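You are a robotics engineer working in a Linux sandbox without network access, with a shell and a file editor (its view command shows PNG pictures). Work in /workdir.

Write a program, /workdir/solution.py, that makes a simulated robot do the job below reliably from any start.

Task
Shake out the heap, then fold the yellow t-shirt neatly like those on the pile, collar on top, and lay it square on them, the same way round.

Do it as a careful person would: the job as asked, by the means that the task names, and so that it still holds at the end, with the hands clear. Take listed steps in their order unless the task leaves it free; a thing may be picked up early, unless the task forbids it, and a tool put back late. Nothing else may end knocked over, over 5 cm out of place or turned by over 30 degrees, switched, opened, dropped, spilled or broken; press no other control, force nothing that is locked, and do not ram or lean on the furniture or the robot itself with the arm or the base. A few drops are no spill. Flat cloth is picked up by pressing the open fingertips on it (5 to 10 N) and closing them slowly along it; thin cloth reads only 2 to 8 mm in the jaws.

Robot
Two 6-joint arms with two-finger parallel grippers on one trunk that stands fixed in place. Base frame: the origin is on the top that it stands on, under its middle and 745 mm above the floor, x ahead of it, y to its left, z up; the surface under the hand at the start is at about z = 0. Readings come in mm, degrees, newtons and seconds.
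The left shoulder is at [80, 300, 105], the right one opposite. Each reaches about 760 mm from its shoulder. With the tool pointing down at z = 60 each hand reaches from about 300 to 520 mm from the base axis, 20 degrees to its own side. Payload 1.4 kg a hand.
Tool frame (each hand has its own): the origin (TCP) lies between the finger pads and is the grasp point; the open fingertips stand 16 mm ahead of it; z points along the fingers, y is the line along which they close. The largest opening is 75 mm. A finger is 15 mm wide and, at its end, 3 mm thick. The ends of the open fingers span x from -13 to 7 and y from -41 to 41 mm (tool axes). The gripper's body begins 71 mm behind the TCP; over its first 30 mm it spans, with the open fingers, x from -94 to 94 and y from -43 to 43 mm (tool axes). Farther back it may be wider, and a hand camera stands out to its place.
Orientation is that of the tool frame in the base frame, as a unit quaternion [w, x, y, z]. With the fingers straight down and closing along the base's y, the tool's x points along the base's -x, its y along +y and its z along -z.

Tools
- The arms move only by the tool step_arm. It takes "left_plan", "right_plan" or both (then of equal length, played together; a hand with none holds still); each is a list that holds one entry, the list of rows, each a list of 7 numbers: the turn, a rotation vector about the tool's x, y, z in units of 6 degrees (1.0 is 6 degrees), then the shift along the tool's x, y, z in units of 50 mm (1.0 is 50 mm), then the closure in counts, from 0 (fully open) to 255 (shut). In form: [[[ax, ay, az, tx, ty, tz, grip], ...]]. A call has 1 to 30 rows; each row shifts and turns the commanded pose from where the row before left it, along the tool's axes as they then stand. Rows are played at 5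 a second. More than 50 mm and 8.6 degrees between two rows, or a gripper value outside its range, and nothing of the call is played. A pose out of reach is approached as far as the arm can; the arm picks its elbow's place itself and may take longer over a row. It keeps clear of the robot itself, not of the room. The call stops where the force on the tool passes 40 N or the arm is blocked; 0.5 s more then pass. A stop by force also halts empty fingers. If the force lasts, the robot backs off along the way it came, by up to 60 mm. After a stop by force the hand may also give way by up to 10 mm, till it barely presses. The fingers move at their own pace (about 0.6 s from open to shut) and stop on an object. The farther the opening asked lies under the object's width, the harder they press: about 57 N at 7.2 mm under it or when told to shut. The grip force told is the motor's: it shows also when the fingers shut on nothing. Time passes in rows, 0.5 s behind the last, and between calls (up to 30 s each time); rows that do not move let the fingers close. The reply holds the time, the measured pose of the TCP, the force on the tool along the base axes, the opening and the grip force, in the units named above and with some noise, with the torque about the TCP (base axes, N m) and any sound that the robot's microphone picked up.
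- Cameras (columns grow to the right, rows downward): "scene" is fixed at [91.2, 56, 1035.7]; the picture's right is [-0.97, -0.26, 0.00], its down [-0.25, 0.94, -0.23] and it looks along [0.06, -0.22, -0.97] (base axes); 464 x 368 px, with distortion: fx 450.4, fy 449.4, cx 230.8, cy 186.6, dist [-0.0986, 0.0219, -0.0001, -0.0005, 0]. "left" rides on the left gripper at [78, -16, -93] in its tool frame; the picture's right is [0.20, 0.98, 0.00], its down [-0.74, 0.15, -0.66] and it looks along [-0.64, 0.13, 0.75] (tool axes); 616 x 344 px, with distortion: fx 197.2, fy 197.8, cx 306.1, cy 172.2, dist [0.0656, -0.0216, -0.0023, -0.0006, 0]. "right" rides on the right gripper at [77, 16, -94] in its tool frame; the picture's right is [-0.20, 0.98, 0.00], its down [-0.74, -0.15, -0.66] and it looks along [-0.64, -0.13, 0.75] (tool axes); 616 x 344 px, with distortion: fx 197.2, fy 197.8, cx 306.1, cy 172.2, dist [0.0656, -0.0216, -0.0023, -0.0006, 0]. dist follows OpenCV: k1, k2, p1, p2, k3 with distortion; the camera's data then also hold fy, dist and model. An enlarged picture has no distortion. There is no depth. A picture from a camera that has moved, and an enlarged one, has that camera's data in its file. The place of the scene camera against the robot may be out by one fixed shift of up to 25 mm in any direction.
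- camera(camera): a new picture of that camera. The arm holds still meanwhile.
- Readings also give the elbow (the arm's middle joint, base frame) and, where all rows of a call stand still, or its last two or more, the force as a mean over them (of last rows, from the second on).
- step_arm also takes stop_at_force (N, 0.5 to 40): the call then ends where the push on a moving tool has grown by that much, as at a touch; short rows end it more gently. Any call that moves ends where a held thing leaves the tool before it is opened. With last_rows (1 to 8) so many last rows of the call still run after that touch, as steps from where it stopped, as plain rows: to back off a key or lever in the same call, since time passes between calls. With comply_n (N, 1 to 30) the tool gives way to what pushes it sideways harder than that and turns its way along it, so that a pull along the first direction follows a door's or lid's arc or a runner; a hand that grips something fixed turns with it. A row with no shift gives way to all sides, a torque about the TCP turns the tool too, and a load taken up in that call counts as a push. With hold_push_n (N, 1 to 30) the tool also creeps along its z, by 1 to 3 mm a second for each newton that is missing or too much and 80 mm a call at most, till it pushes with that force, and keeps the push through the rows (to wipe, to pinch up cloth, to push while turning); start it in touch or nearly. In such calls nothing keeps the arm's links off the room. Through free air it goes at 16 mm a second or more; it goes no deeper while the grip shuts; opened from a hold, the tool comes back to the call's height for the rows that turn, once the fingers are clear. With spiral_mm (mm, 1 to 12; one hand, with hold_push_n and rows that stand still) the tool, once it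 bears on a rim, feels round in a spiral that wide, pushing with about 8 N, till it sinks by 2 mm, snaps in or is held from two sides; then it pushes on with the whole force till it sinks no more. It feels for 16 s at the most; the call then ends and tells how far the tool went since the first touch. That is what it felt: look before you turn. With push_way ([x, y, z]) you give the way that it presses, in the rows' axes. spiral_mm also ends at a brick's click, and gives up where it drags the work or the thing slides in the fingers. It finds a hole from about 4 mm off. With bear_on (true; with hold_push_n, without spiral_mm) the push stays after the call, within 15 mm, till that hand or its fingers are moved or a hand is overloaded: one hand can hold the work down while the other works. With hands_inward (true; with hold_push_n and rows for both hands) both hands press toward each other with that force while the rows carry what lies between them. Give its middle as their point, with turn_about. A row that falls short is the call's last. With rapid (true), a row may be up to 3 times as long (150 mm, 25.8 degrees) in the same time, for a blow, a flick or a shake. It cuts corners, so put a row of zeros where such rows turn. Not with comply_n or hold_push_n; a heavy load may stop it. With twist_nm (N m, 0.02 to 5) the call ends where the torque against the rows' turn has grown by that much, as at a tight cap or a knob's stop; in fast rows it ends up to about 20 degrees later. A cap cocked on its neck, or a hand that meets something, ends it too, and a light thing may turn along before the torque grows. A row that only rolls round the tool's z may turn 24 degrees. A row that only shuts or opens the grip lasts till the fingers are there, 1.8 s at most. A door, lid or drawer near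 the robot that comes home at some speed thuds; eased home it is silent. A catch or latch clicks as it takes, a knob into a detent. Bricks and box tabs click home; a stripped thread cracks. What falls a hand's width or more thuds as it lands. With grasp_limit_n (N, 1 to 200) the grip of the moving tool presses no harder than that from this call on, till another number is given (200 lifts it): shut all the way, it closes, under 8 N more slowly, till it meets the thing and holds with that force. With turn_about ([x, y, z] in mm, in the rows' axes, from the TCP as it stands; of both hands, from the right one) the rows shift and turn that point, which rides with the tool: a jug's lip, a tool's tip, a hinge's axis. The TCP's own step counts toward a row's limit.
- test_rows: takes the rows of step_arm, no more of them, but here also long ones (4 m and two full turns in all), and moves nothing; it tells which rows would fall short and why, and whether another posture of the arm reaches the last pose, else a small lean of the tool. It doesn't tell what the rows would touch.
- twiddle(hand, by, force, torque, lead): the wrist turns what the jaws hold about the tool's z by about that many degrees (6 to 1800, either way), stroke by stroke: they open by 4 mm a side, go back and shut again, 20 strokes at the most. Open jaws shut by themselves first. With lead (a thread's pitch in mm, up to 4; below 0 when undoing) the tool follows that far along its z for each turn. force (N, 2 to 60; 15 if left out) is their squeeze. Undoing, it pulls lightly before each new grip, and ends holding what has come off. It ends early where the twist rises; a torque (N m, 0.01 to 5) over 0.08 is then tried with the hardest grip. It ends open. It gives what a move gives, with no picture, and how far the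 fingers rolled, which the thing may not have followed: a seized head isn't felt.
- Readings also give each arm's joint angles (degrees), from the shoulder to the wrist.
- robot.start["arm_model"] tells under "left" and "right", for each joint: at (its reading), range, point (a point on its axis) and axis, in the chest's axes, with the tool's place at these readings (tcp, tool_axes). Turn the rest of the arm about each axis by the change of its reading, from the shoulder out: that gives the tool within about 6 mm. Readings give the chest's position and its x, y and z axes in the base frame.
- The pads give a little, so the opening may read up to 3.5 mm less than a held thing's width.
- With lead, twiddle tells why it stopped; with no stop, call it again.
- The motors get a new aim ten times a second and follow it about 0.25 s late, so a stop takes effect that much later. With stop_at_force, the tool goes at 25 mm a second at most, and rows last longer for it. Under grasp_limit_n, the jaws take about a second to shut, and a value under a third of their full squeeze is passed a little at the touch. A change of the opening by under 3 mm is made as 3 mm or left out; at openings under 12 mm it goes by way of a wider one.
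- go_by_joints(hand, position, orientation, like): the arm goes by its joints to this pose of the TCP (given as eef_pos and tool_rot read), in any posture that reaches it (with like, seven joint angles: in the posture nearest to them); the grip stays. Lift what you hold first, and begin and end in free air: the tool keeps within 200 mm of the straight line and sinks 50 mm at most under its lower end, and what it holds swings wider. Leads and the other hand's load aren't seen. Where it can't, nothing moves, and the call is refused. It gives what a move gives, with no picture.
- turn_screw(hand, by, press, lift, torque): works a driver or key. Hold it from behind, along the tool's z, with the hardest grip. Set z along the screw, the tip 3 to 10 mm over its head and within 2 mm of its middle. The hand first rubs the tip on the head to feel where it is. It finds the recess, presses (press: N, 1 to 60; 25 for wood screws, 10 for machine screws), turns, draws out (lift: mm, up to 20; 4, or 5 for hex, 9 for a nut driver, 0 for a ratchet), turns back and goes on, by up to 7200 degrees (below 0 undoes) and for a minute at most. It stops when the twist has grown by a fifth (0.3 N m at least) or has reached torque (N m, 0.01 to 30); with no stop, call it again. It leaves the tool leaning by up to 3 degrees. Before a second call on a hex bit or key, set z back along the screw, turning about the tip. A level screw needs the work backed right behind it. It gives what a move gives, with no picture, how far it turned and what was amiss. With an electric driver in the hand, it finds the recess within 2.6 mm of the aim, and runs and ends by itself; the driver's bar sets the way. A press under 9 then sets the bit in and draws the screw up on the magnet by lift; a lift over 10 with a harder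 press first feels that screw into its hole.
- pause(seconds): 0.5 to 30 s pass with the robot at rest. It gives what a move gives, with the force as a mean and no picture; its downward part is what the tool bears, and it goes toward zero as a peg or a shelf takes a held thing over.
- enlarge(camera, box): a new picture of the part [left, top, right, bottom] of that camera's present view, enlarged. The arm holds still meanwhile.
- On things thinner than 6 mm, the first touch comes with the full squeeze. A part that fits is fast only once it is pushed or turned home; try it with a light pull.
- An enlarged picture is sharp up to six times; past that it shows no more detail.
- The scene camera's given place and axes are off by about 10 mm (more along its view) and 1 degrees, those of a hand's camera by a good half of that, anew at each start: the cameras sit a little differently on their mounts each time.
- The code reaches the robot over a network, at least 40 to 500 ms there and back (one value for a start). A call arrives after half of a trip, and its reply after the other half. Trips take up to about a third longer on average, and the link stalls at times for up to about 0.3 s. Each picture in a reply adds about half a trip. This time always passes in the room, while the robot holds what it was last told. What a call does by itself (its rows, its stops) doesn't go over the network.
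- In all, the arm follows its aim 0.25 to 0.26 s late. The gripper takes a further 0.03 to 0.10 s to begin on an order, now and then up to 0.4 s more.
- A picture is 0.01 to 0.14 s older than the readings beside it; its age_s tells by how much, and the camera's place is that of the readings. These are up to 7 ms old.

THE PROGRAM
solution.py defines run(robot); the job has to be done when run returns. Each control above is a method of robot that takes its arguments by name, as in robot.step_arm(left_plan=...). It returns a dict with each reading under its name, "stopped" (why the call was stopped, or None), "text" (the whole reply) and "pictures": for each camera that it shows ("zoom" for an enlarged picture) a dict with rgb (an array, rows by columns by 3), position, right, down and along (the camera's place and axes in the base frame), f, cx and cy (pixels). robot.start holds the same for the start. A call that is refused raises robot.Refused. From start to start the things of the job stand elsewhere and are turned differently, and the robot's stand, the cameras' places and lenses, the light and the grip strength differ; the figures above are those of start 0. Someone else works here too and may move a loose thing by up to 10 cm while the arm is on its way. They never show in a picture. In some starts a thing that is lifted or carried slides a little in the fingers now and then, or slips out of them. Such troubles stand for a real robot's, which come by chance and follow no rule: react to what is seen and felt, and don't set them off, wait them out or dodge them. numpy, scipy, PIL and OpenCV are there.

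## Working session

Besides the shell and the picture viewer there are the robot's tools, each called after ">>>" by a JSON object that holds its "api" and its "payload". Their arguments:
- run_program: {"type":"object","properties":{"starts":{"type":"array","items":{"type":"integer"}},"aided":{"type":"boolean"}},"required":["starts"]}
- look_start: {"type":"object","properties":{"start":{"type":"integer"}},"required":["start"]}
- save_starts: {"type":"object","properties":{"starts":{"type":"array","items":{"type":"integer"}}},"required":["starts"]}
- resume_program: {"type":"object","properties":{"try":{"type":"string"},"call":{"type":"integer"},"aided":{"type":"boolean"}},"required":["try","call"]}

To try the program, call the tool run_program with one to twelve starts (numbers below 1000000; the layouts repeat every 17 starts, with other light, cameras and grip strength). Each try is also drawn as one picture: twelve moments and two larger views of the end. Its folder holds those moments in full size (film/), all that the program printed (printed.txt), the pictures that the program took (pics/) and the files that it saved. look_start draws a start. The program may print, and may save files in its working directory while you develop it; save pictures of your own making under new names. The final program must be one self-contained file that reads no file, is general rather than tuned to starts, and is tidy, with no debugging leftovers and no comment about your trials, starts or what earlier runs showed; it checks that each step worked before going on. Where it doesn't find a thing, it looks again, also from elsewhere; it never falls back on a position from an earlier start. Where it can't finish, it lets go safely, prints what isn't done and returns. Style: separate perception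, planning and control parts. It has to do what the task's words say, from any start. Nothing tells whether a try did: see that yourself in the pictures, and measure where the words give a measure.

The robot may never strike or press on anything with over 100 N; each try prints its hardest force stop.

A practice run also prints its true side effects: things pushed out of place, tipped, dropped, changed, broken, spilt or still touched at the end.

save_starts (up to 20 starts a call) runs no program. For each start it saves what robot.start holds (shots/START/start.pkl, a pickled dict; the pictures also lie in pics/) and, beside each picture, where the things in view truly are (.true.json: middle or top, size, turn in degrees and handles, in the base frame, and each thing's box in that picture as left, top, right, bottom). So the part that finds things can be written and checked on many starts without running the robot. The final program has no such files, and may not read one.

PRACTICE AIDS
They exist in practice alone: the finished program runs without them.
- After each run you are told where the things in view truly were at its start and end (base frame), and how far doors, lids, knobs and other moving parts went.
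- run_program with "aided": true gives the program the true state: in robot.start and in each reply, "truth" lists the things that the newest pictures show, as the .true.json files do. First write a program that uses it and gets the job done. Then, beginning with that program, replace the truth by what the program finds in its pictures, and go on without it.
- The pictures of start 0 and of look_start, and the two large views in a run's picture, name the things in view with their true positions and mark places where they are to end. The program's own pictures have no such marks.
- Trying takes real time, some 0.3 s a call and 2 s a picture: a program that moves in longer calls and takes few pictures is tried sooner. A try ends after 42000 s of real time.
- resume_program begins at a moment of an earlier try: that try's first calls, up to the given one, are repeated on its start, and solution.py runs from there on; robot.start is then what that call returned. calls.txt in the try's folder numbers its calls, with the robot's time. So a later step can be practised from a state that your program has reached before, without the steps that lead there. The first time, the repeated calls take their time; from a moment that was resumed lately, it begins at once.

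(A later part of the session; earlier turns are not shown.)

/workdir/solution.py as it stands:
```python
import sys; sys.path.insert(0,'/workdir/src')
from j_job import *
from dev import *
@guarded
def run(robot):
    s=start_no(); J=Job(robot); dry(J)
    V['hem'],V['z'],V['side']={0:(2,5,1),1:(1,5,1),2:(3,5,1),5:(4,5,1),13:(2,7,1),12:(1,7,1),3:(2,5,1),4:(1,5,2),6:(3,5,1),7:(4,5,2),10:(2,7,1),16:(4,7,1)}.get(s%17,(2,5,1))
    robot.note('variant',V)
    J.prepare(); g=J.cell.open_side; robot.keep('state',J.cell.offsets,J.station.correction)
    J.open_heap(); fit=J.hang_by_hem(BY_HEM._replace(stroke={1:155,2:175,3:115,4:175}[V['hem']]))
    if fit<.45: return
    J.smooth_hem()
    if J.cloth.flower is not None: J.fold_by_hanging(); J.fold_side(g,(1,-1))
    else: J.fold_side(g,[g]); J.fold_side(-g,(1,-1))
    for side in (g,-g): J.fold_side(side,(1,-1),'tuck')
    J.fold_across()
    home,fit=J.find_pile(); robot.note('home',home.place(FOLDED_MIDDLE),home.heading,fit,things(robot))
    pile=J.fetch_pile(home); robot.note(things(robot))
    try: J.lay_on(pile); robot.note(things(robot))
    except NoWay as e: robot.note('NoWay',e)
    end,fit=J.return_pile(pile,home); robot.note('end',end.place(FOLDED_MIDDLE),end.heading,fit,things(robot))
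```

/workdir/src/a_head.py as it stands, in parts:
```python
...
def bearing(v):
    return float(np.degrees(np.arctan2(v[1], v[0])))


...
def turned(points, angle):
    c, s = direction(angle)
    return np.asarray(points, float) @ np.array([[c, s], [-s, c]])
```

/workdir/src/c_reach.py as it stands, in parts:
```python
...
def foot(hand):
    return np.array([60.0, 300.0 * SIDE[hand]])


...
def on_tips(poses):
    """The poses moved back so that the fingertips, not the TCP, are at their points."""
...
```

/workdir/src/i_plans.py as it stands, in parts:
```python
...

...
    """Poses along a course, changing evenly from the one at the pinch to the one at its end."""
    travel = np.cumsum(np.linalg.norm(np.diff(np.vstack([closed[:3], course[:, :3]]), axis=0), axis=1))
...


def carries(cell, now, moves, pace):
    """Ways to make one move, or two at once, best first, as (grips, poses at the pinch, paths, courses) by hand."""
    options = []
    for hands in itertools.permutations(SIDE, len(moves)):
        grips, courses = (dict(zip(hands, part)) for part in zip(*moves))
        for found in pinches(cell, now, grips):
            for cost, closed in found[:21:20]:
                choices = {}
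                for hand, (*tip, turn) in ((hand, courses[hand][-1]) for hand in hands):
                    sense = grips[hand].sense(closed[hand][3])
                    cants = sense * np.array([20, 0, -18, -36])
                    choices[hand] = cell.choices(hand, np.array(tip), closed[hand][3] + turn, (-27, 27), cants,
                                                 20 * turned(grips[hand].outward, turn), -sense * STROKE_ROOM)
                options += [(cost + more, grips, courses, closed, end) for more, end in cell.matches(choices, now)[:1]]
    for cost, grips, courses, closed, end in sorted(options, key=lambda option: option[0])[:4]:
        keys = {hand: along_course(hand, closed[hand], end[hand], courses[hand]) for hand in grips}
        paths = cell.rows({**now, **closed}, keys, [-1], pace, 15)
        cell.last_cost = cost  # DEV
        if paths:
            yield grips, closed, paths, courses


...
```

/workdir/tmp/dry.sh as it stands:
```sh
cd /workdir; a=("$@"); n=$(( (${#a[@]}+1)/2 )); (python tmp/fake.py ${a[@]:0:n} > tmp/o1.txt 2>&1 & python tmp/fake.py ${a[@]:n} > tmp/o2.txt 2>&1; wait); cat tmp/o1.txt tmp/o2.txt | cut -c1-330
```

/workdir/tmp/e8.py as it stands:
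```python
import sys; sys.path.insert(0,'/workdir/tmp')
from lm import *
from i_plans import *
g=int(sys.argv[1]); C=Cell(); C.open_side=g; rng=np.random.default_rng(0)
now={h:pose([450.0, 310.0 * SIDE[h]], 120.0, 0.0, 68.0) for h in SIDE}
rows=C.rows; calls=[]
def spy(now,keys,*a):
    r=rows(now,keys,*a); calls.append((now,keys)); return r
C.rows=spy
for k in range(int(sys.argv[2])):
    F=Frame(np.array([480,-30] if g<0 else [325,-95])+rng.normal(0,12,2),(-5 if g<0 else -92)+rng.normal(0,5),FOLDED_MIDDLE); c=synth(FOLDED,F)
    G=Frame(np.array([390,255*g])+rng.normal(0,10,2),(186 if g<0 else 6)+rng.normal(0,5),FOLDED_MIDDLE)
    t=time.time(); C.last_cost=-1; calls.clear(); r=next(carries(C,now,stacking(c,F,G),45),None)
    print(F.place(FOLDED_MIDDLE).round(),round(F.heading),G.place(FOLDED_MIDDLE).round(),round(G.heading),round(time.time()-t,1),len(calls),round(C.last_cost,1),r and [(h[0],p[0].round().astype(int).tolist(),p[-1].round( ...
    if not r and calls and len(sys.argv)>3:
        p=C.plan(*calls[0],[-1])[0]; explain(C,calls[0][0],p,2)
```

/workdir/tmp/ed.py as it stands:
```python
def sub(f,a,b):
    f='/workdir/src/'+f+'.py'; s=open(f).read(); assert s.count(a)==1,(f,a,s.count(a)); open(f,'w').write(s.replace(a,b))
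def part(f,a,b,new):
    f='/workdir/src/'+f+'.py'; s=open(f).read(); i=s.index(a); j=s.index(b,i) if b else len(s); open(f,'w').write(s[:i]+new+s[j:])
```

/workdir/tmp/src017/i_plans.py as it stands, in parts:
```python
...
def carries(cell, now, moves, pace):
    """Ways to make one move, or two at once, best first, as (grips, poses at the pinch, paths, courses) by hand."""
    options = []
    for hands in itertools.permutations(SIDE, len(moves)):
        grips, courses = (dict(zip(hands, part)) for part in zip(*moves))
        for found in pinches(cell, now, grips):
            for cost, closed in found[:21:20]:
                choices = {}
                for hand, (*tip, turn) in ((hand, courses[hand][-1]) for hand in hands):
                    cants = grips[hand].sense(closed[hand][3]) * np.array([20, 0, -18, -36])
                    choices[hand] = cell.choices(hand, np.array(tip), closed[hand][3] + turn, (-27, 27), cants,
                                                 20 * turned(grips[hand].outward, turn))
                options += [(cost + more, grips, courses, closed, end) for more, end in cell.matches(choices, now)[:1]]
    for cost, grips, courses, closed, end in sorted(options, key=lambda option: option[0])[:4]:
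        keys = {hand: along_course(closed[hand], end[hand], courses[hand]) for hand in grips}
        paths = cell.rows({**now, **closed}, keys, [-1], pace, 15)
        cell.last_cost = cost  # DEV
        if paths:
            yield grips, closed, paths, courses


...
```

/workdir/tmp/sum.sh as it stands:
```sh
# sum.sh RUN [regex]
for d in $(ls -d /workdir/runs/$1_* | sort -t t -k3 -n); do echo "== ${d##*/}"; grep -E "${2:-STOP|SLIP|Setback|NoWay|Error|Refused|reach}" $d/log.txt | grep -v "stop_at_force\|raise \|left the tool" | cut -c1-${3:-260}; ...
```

```bash
cd /workdir && python - <<'E'
import sys; sys.path.insert(0,'tmp')
from ed import *
part('i_plans','def along_course','def carries','''def along_course(hand, closed, end, course):
    """Poses along a course, changing evenly from the one at the pinch to the one at its end."""
    travel = np.cumsum(np.linalg.norm(np.diff(np.vstack([closed[:3], course[:, :3]]), axis=0), axis=1))
    total, poses = course[-1, 3], []
    for (*point, turn), share in zip(course[:-1], travel / travel[-1]):
        heading = bearing(point[:2] - foot(hand))
        spin = (1 - share) * (closed[3] + turn) + share * (end[3] + turn - total)
        lean = (1 - share) * turned(closed[4:], turn) + share * turned(end[4:], turn - total)
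        poses.append([*point, np.clip(spin, heading - 104, heading + 104), *lean])
    return np.vstack([on_tips(poses), end])


''')
sub('i_plans',"along_course(closed[hand]","along_course(hand, closed[hand]")
E
(python tmp/e8.py 1 24 v > tmp/o1.txt & python tmp/e8.py -1 24 v > tmp/o2.txt; wait); cat tmp/o1.txt tmp/o2.txt | grep -v "('" | cut -c1-220; bash tmp/dry.sh 0 13 10 7
```

```text
0 sim 195.4 cpu 12.5 ['# calib setback right 320 -130']
13 sim 192.6 cpu 12.6 []
10 sim 197.6 cpu 8.1 []
7 sim 185.0 cpu 11.7 []
```

>>> {"api": "run_program", "payload": {"starts": [0,1,2,5,13,12,3,4,6,7,10,16], "aided": true}}

```text
start 0: the program ran to its end; ended at 230 s after 122 calls; force stops 0; side effects: shirt is still touched; picture: runs/018_start0/film.png
truly, at the start (base frame, mm): yellow t-shirt middle [237.0, -42.0, 28.0], its own corners (two of the hem, then the upper outer ends) [[299.0, -62.0, 2.0], [273.0, 26.0, 2.0], [243.0, 54.0, 1.0], [279.0, -126.0, 1.0]], the middle of its top edge [137.0, -19.0, 2.0], 21% lying open; folded pink t-shirt middle [345.0, -627.0, 39.0], turned 105.0 degrees; folded green t-shirt middle [335.0, -640.0, 18.0], turned 102.0 degrees; shirt board middle [341.0, -633.0, 4.0], turned 103.0 degrees
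truly, at the end (base frame, mm): yellow t-shirt middle [323.0, -19.0, 9.0], its own corners (two of the hem, then the upper outer ends) [[114.0, -47.0, 24.0], [121.0, 90.0, 6.0], [399.0, -84.0, 19.0], [448.0, 7.0, 10.0]], the middle of its top edge [518.0, -39.0, 2.0], 47% lying open

start 1: the program ran to its end; ended at 186 s after 107 calls; force stops 1, the hardest at 44 N; side effects: shirt is still touched; picture: runs/018_start1/film.png
truly, at the start (base frame, mm): yellow t-shirt middle [217.0, -106.0, 28.0], its own corners (two of the hem, then the upper outer ends) [[277.0, -133.0, 2.0], [261.0, -42.0, 2.0], [234.0, -11.0, 1.0], [250.0, -194.0, 1.0]], the middle of its top edge [121.0, -72.0, 2.0], 21% lying open; folded pink t-shirt middle [385.0, -597.0, 39.0], turned 109.0 degrees; folded green t-shirt middle [376.0, -607.0, 18.0], turned 106.0 degrees; shirt board middle [382.0, -603.0, 4.0], turned 108.0 degrees
truly, at the end (base frame, mm): yellow t-shirt middle [324.0, 8.0, 8.0], its own corners (two of the hem, then the upper outer ends) [[108.0, -7.0, 16.0], [121.0, 76.0, 11.0], [435.0, -36.0, 21.0], [446.0, 54.0, 10.0]], the middle of its top edge [521.0, 25.0, 2.0], 49% lying open

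start 2: the program ran to its end; ended at 172 s after 99 calls; force stops 0; side effects: none; picture: runs/018_start2/film.png
truly, at the start (base frame, mm): yellow t-shirt middle [227.0, -41.0, 28.0], its own corners (two of the hem, then the upper outer ends) [[288.0, -63.0, 2.0], [266.0, 26.0, 2.0], [237.0, 55.0, 1.0], [265.0, -126.0, 1.0]], the middle of its top edge [128.0, -13.0, 2.0], 21% lying open; folded pink t-shirt middle [316.0, -535.0, 39.0], turned 67.0 degrees; folded green t-shirt middle [307.0, -540.0, 18.0], turned 65.0 degrees; shirt board middle [310.0, -538.0, 4.0], turned 66.0 degrees
truly, at the end (base frame, mm): yellow t-shirt middle [281.0, -7.0, 10.0], its own corners (two of the hem, then the upper outer ends) [[79.0, -77.0, 16.0], [95.0, 4.0, 11.0], [401.0, 27.0, 19.0], [392.0, 56.0, 14.0]], the middle of its top edge [468.0, 49.0, 2.0], 50% lying open; folded pink t-shirt middle [316.0, -535.0, 39.0], turned 67.0 degrees; folded green t-shirt middle [307.0, -540.0, 18.0], turned 65.0 degrees; shirt board middle [310.0, -538.0, 4.0], turned 66.0 degrees

start 5: the program ran to its end; ended at 115 s after 54 calls; force stops 1, the hardest at 50 N; side effects: shirt is still touched; picture: runs/018_start5/film.png
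truly, at the start (base frame, mm): yellow t-shirt middle [187.0, 80.0, 28.0], its own corners (two of the hem, then the upper outer ends) [[245.0, 50.0, 2.0], [234.0, 142.0, 2.0], [209.0, 174.0, 1.0], [214.0, -9.0, 1.0]], the middle of its top edge [93.0, 120.0, 2.0], 21% lying open; folded pink t-shirt middle [309.0, -489.0, 39.0], turned 89.0 degrees; folded green t-shirt middle [299.0, -491.0, 18.0], turned 86.0 degrees; shirt board middle [303.0, -493.0, 4.0], turned 88.0 degrees
truly, at the end (base frame, mm): yellow t-shirt middle [295.0, -83.0, 5.0], its own corners (two of the hem, then the upper outer ends) [[475.0, -259.0, 2.0], [489.0, 66.0, 7.0], [231.0, 170.0, 4.0], [250.0, -307.0, 6.0]], the middle of its top edge [322.0, -67.0, 2.0], 70% lying open; folded pink t-shirt middle [309.0, -489.0, 39.0], turned 89.0 degrees; folded green t-shirt middle [299.0, -491.0, 18.0], turned 86.0 degrees; shirt board middle [303.0, -493.0, 4.0], turned 88.0 degrees

start 13: the program ran to its end; ended at 313 s after 145 calls; force stops 0; side effects: none; picture: runs/018_start13/film.png
truly, at the start (base frame, mm): yellow t-shirt middle [180.0, -20.0, 28.0], its own corners (two of the hem, then the upper outer ends) [[241.0, -44.0, 2.0], [222.0, 46.0, 2.0], [194.0, 76.0, 1.0], [216.0, -106.0, 1.0]], the middle of its top edge [83.0, 10.0, 2.0], 20% lying open; folded pink t-shirt middle [403.0, -598.0, 39.0], turned 60.0 degrees; folded green t-shirt middle [395.0, -601.0, 18.0], turned 58.0 degrees; shirt board middle [396.0, -599.0, 4.0], turned 59.0 degrees
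truly, at the end (base frame, mm): yellow t-shirt middle [384.0, -575.0, 59.0], its own corners (two of the hem, then the upper outer ends) [[267.0, -641.0, 42.0], [364.0, -461.0, 31.0], [371.0, -583.0, 55.0], [317.0, -541.0, 56.0]], the middle of its top edge [283.0, -513.0, 39.0], 34% lying open; folded pink t-shirt middle [392.0, -571.0, 39.0], turned 70.0 degrees; shirt board middle [386.0, -574.0, 4.0], turned 69.0 degrees

start 12: the program ran to its end; ended at 293 s after 152 calls; force stops 0; side effects: none; picture: runs/018_start12/film.png
truly, at the start (base frame, mm): yellow t-shirt middle [169.0, 35.0, 28.0], its own corners (two of the hem, then the upper outer ends) [[227.0, 5.0, 2.0], [216.0, 96.0, 2.0], [192.0, 129.0, 1.0], [196.0, -54.0, 1.0]], the middle of its top edge [75.0, 75.0, 2.0], 20% lying open; folded pink t-shirt middle [333.0, -559.0, 39.0], turned 84.0 degrees; folded green t-shirt middle [323.0, -557.0, 18.0], turned 81.0 degrees; shirt board middle [327.0, -563.0, 4.0], turned 83.0 degrees
truly, at the end (base frame, mm): yellow t-shirt middle [334.0, -554.0, 61.0], its own corners (two of the hem, then the upper outer ends) [[270.0, -595.0, 52.0], [289.0, -458.0, 26.0], [236.0, -556.0, 53.0], [260.0, -563.0, 62.0]], the middle of its top edge [205.0, -549.0, 48.0], 33% lying open; shirt board middle [320.0, -563.0, 4.0], turned 88.0 degrees

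start 3: the program ran to its end; ended at 167 s after 94 calls; force stops 0; side effects: none; picture: runs/018_start3/film.png
truly, at the start (base frame, mm): yellow t-shirt middle [270.0, 39.0, 28.0], its own corners (two of the hem, then the upper outer ends) [[205.0, 37.0, 2.0], [259.0, -38.0, 2.0], [296.0, -54.0, 1.0], [203.0, 104.0, 1.0]], the middle of its top edge [372.0, 50.0, 2.0], 20% lying open; folded pink t-shirt middle [94.0, 536.0, 39.0], turned -92.0 degrees; folded green t-shirt middle [104.0, 537.0, 18.0], turned -95.0 degrees; shirt board middle [100.0, 540.0, 4.0], turned -93.0 degrees
truly, at the end (base frame, mm): yellow t-shirt middle [275.0, 24.0, 7.0], its own corners (two of the hem, then the upper outer ends) [[275.0, 231.0, 8.0], [329.0, 252.0, 14.0], [218.0, -56.0, 25.0], [295.0, -119.0, 8.0]], the middle of its top edge [288.0, -169.0, 2.0], 50% lying open; folded pink t-shirt middle [94.0, 536.0, 39.0], turned -92.0 degrees; folded green t-shirt middle [104.0, 537.0, 18.0], turned -95.0 degrees; shirt board middle [100.0, 540.0, 4.0], turned -93.0 degrees

start 4: the program ran to its end; ended at 128 s after 81 calls; force stops 0; side effects: none; picture: runs/018_start4/film.png
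truly, at the start (base frame, mm): yellow t-shirt middle [233.0, 14.0, 28.0], its own corners (two of the hem, then the upper outer ends) [[169.0, 4.0, 2.0], [231.0, -64.0, 2.0], [270.0, -76.0, 1.0], [159.0, 70.0, 1.0]], the middle of its top edge [333.0, 36.0, 2.0], 21% lying open; folded pink t-shirt middle [76.0, 579.0, 39.0], turned -92.0 degrees; folded green t-shirt middle [86.0, 580.0, 18.0], turned -95.0 degrees; shirt board middle [81.0, 583.0, 4.0], turned -93.0 degrees
truly, at the end (base frame, mm): yellow t-shirt middle [278.0, 16.0, 5.0], its own corners (two of the hem, then the upper outer ends) [[52.0, 122.0, 14.0], [133.0, -159.0, 20.0], [453.0, -177.0, 8.0], [310.0, 158.0, 1.0]], the middle of its top edge [464.0, 70.0, 2.0], 88% lying open

start 6: the program ran to its end; ended at 172 s after 108 calls; force stops 0; side effects: none; picture: runs/018_start6/film.png
truly, at the start (base frame, mm): yellow t-shirt middle [320.0, 35.0, 28.0], its own corners (two of the hem, then the upper outer ends) [[264.0, 70.0, 2.0], [267.0, -22.0, 2.0], [288.0, -57.0, 1.0], [301.0, 126.0, 1.0]], the middle of its top edge [410.0, -14.0, 2.0], 20% lying open; folded pink t-shirt middle [183.0, 564.0, 39.0], turned -59.0 degrees; folded green t-shirt middle [188.0, 569.0, 18.0], turned -61.0 degrees; shirt board middle [185.0, 571.0, 4.0], turned -60.0 degrees
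truly, at the end (base frame, mm): yellow t-shirt middle [261.0, 34.0, 9.0], its own corners (two of the hem, then the upper outer ends) [[241.0, 234.0, 22.0], [353.0, 239.0, 3.0], [225.0, -47.0, 40.0], [304.0, -94.0, 7.0]], the middle of its top edge [294.0, -150.0, 2.0], 45% lying open; folded pink t-shirt middle [183.0, 564.0, 39.0], turned -59.0 degrees; folded green t-shirt middle [188.0, 569.0, 18.0], turned -61.0 degrees; shirt board middle [185.0, 571.0, 4.0], turned -60.0 degrees

start 7: the program ran to its end; ended at 162 s after 94 calls; force stops 1, the hardest at 40 N; side effects: shirt is still touched; picture: runs/018_start7/film.png
truly, at the start (base frame, mm): yellow t-shirt middle [325.0, 90.0, 28.0], its own corners (two of the hem, then the upper outer ends) [[260.0, 91.0, 2.0], [309.0, 14.0, 2.0], [346.0, -5.0, 1.0], [262.0, 158.0, 1.0]], the middle of its top edge [427.0, 94.0, 2.0], 21% lying open; folded pink t-shirt middle [172.0, 663.0, 39.0], turned -69.0 degrees; folded green t-shirt middle [181.0, 672.0, 18.0], turned -72.0 degrees; shirt board middle [175.0, 670.0, 4.0], turned -70.0 degrees
truly, at the end (base frame, mm): yellow t-shirt middle [300.0, -7.0, 8.0], its own corners (two of the hem, then the upper outer ends) [[291.0, 210.0, 10.0], [348.0, 213.0, 13.0], [296.0, -96.0, 21.0], [336.0, -124.0, 5.0]], the middle of its top edge [305.0, -201.0, 2.0], 47% lying open

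start 10: the program ran to its end; ended at 69 s after 41 calls; force stops 1, the hardest at 48 N; side effects: shirt is still touched; picture: runs/018_start10/film.png
truly, at the start (base frame, mm): yellow t-shirt middle [233.0, 32.0, 28.0], its own corners (two of the hem, then the upper outer ends) [[170.0, 49.0, 2.0], [199.0, -38.0, 2.0], [230.0, -65.0, 1.0], [188.0, 114.0, 1.0]], the middle of its top edge [333.0, 12.0, 2.0], 20% lying open; folded pink t-shirt middle [96.0, 604.0, 39.0], turned -92.0 degrees; folded green t-shirt middle [106.0, 605.0, 18.0], turned -94.0 degrees; shirt board middle [101.0, 608.0, 4.0], turned -93.0 degrees
truly, at the end (base frame, mm): yellow t-shirt middle [233.0, 32.0, 26.0], its own corners (two of the hem, then the upper outer ends) [[170.0, 49.0, 2.0], [200.0, -37.0, 2.0], [228.0, -64.0, 1.0], [188.0, 113.0, 1.0]], the middle of its top edge [333.0, 12.0, 2.0], 20% lying open

start 16: the program ran to its end; ended at 258 s after 148 calls; force stops 0; side effects: none; picture: runs/018_start16/film.png
truly, at the start (base frame, mm): yellow t-shirt middle [342.0, 52.0, 28.0], its own corners (two of the hem, then the upper outer ends) [[277.0, 62.0, 2.0], [316.0, -21.0, 2.0], [350.0, -44.0, 1.0], [288.0, 128.0, 1.0]], the middle of its top edge [443.0, 44.0, 2.0], 20% lying open; folded green t-shirt middle [159.0, 575.0, 18.0], turned -98.0 degrees; shirt board middle [154.0, 582.0, 4.0], turned -97.0 degrees
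truly, at the end (base frame, mm): yellow t-shirt middle [164.0, 592.0, 58.0], its own corners (two of the hem, then the upper outer ends) [[269.0, 655.0, 58.0], [218.0, 469.0, 5.0], [219.0, 593.0, 60.0], [236.0, 598.0, 62.0]], the middle of its top edge [269.0, 609.0, 48.0], 33% lying open; folded pink t-shirt middle [154.0, 589.0, 39.0], turned -91.0 degrees; shirt board middle [159.0, 594.0, 4.0], turned -92.0 degrees
```

```bash
cd /workdir; bash tmp/sum.sh 018 'variant|STOP|SLIP|a_head\.|Error|Refused|reach|solution.py|one by' 250; python tmp/maps.py 018 'hem,smoothed' 6 0.52 40 640 -300 300
```

```text
== 018_start0
# variant {'hem': 2, 'side': 1, 'z': 5}
  File "solution.py", line 16, in run
a_head.Missed: the fingers did not catch the cloth
== 018_start1
# variant {'hem': 1, 'side': 1, 'z': 5}
107 step_arm real=1985 t=185.6 left_plan=3 right_plan=3 rapid=True | l [123.9, 78.4, 23.0] F=[0, 2, 5] gap=43.4 | r [122.3, -79.1, 21.4] F=[0, -5, 12] gap=43.4 STOP stopped in row 3 (right hand): the force on the tool passed its limit at 44 N (the re
  File "solution.py", line 16, in run
a_head.Setback: stopped in row 3 (right hand): the force on the tool passed its limit at 44 N (the readings are from after the stop); the commanded pose is now the measured one
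== 018_start2
# variant {'hem': 3, 'side': 1, 'z': 5}
  File "solution.py", line 16, in run
a_head.NoWay: the hands cannot get to the cloth
== 018_start3
# variant {'hem': 2, 'side': 1, 'z': 5}
  File "solution.py", line 16, in run
a_head.NoWay: the hands cannot get to the cloth
== 018_start4
# variant {'hem': 1, 'side': 2, 'z': 5}
  File "solution.py", line 13, in run
a_head.NoWay: the hands cannot get to the cloth
== 018_start5
# variant {'hem': 4, 'side': 1, 'z': 5}
54 step_arm real=1042 t=114.9 left_plan=4 right_plan=4 rapid=True | l [217.6, 210.1, 18.2] F=[4, -5, 17] gap=15.7 | r [198.9, -276.9, 22.0] F=[0, 0, 1] gap=15.9 STOP stopped in row 3 (left hand): the force on the tool passed its limit at 50 N (the re
  File "solution.py", line 10, in run
a_head.Setback: stopped in row 3 (left hand): the force on the tool passed its limit at 50 N (the readings are from after the stop); the commanded pose is now the measured one
== 018_start6
# variant {'hem': 3, 'side': 1, 'z': 5}
  File "solution.py", line 16, in run
a_head.NoWay: the hands cannot get to the cloth
== 018_start7
# variant {'hem': 4, 'side': 2, 'z': 5}
94 step_arm real=2148 t=162.1 left_plan=3 right_plan=3 | l [393.4, 200.4, 37.6] F=[0, 0, -1] gap=43.2 | r [214.3, 202.7, 28.3] F=[0, -1, 3] gap=43.0 STOP stopped in row 3 (right hand): the force on the tool passed its limit at 40 N (the reading
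  File "solution.py", line 16, in run
a_head.Setback: stopped in row 3 (right hand): the force on the tool passed its limit at 40 N (the readings are from after the stop); the commanded pose is now the measured one
== 018_start10
# variant {'hem': 2, 'side': 1, 'z': 7}
41 step_arm real=185 t=69.3 left_plan=3 right_plan=3 | l [157.2, 115.0, 27.0] F=[0, 1, 4] gap=42.2 | r [228.8, -69.0, 25.9] F=[-1, 0, 0] gap=42.2 STOP stopped in row 3 (left hand): the force on the tool passed its limit at 48 N (the readings
  File "solution.py", line 10, in run
a_head.Setback: stopped in row 3 (left hand): the force on the tool passed its limit at 48 N (the readings are from after the stop); the commanded pose is now the measured one
== 018_start12
# variant {'hem': 1, 'side': 1, 'z': 7}
== 018_start13
# variant {'hem': 2, 'side': 1, 'z': 7}
== 018_start16
# variant {'hem': 4, 'side': 1, 'z': 7}
```

View /workdir/tmp/a.png

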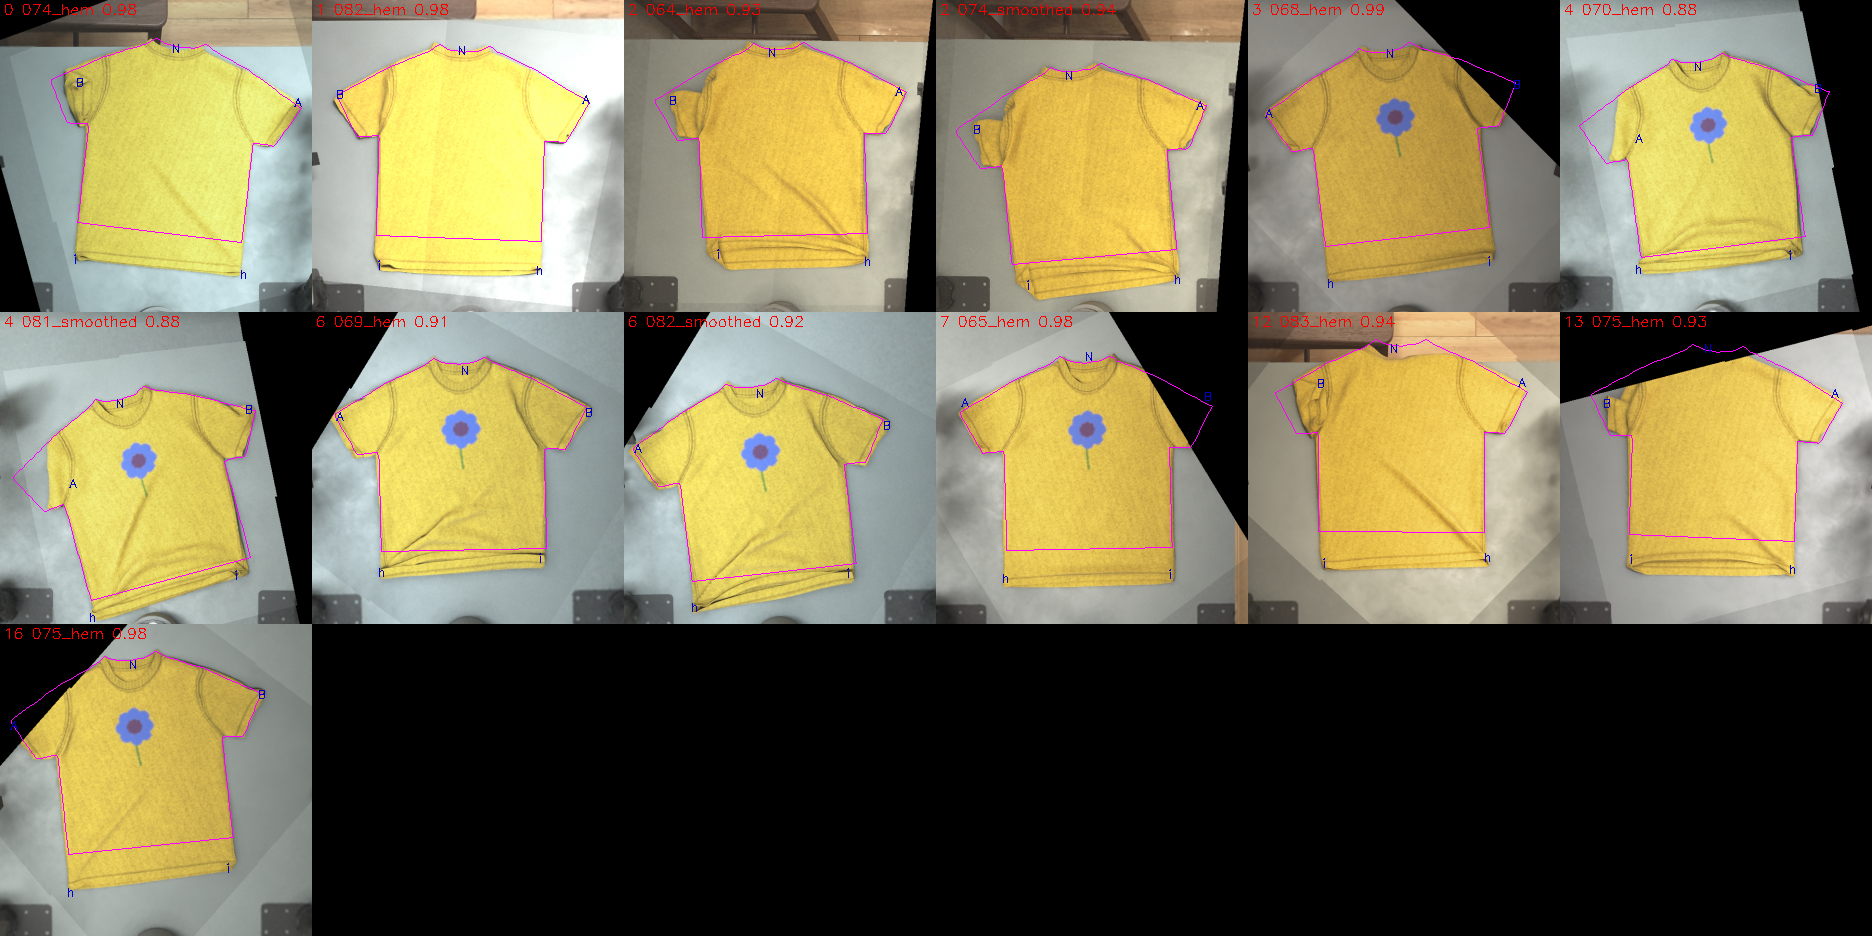

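```bash
cd /workdir && python tmp/maps.py 018 'side,tuck,half' 7 0.47 60 620 -280 290
```

```text
(no output)
```

View /workdir/tmp/a.png

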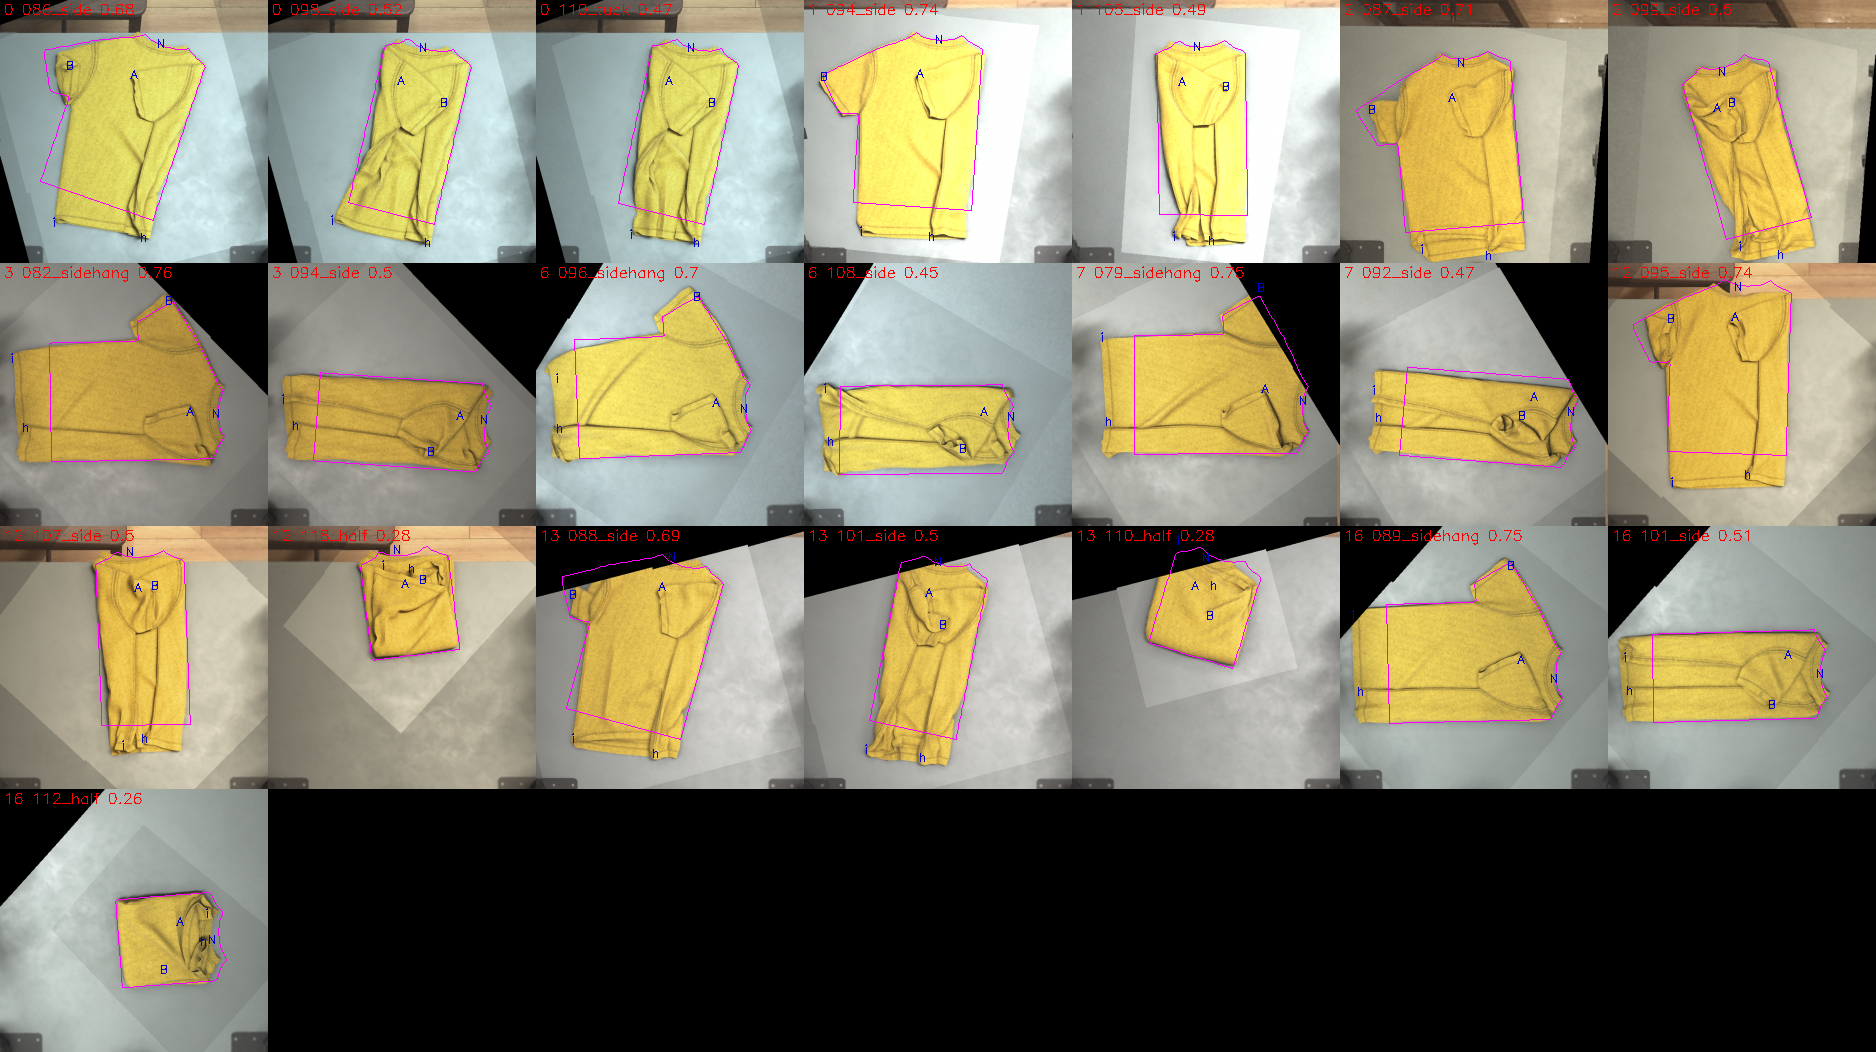

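```bash
cd /workdir
python - <<'E'
import cv2,numpy as np,glob,os
rows=[]
for s,g in ((12,-1),(13,-1),(16,1)):
    os.system(f"python tmp/maps.py 018_start{s} pile,laid 2 1.1 220 560 {250*g-190} {250*g+190}")
    a=cv2.imread('tmp/a.png'); h='left' if g>0 else 'right'; f=sorted(glob.glob(f'runs/018_start{s}/pics/*_{h}.png'))[-2:]
    rows.append(np.hstack([a]+[cv2.resize(cv2.imread(x)[:,70:-70],(517,a.shape[0])) for x in f]))
cv2.imwrite('tmp/a.png',np.vstack(rows))
E
for s in 12 13 16; do awk '/# home/,0' runs/018_start$s/log.txt | grep "^#" | grep -v "take\|pinched\|crept\|settled" | cut -c1-220; grep TRUE runs/018_start$s/log.txt | tail -1 | grep -o "top=.*"; done
```

```text
# home [ 319.7 -570.9] 171.72827028861542 0.6836734693877551 [('t-s', [452.0, -17.0], None), ('pin', [333.0, -559.0], 84.0), ('gre', [323.0, -557.0], 81.0), ('oar', [327.0, -563.0], 83.0)]
# goal [ 390.  -259.5] 186.0
# located pile [ 391.1 -255.2] -174.4 0.87 35795.0
# [('t-s', [452.0, -17.0], None), ('pin', [403.0, -257.0], 96.0), ('gre', [391.0, -266.0], 93.0), ('oar', [399.0, -263.0], 95.0)]
# stroke 42
# located laid [ 364.7 -241.7] 171.9 0.56 52347.0
# [('t-s', [412.0, -251.0], None), ('pin', [403.0, -257.0], 96.0), ('gre', [391.0, -266.0], 93.0), ('oar', [399.0, -263.0], 95.0)]
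# end [ 295.5 -549.1] 170.63675328115642 0.6632653061224489 [('t-s', [334.0, -554.0], None), ('oar', [320.0, -563.0], 88.0)]
top=86.0
# home [ 375.2 -579.1] 155.83878472404672 0.5510204081632653 [('t-s', [441.0, 13.0], None), ('pin', [403.0, -598.0], 60.0), ('gre', [395.0, -601.0], 58.0), ('oar', [396.0, -599.0], 59.0)]
# goal [ 390.  -250.5] 186.0
# located pile [ 418.3 -257.9] 162.2 0.93 37189.0
# [('t-s', [441.0, 13.0], None), ('pin', [429.0, -254.0], 71.0), ('gre', [420.0, -257.0], 69.0), ('oar', [423.0, -258.0], 70.0)]
# stroke 42
# located laid [ 395.2 -268.9] 164.3 0.54 50904.0
# [('t-s', [420.0, -258.0], None), ('pin', [429.0, -254.0], 71.0), ('gre', [420.0, -257.0], 69.0), ('oar', [423.0, -258.0], 70.0)]
# end [ 351.2 -582.8] 165.92306045780856 0.6632653061224489 [('t-s', [384.0, -575.0], None), ('pin', [392.0, -571.0], 70.0), ('oar', [386.0, -574.0], 69.0)]
top=82.0
# home [148.9 583.5] -5.486243175328241 0.6836734693877551 [('t-s', [293.0, -58.0], None), ('pin', [149.0, 578.0], -96.0), ('gre', [159.0, 575.0], -98.0), ('oar', [154.0, 582.0], -97.0)]
# goal [390. 240.] 6.0
# located pile [399.1 254.7] 4.7 0.88 23310.0
# [('t-s', [293.0, -58.0], None), ('pin', [388.0, 248.0], -84.0), ('gre', [399.0, 256.0], -87.0), ('oar', [392.0, 253.0], -86.0)]
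# stroke 42
# located laid [412.8 240.7] 4.5 0.65 27222.0
# [('t-s', [398.0, 252.0], None), ('pin', [388.0, 248.0], -84.0), ('gre', [399.0, 256.0], -87.0), ('oar', [392.0, 253.0], -86.0)]
# end [158.  589.2] -79.31107901525526 0.5612244897959183 [('t-s', [164.0, 592.0], None), ('pin', [154.0, 589.0], -91.0), ('oar', [159.0, 594.0], -92.0)]
top=89.0
```

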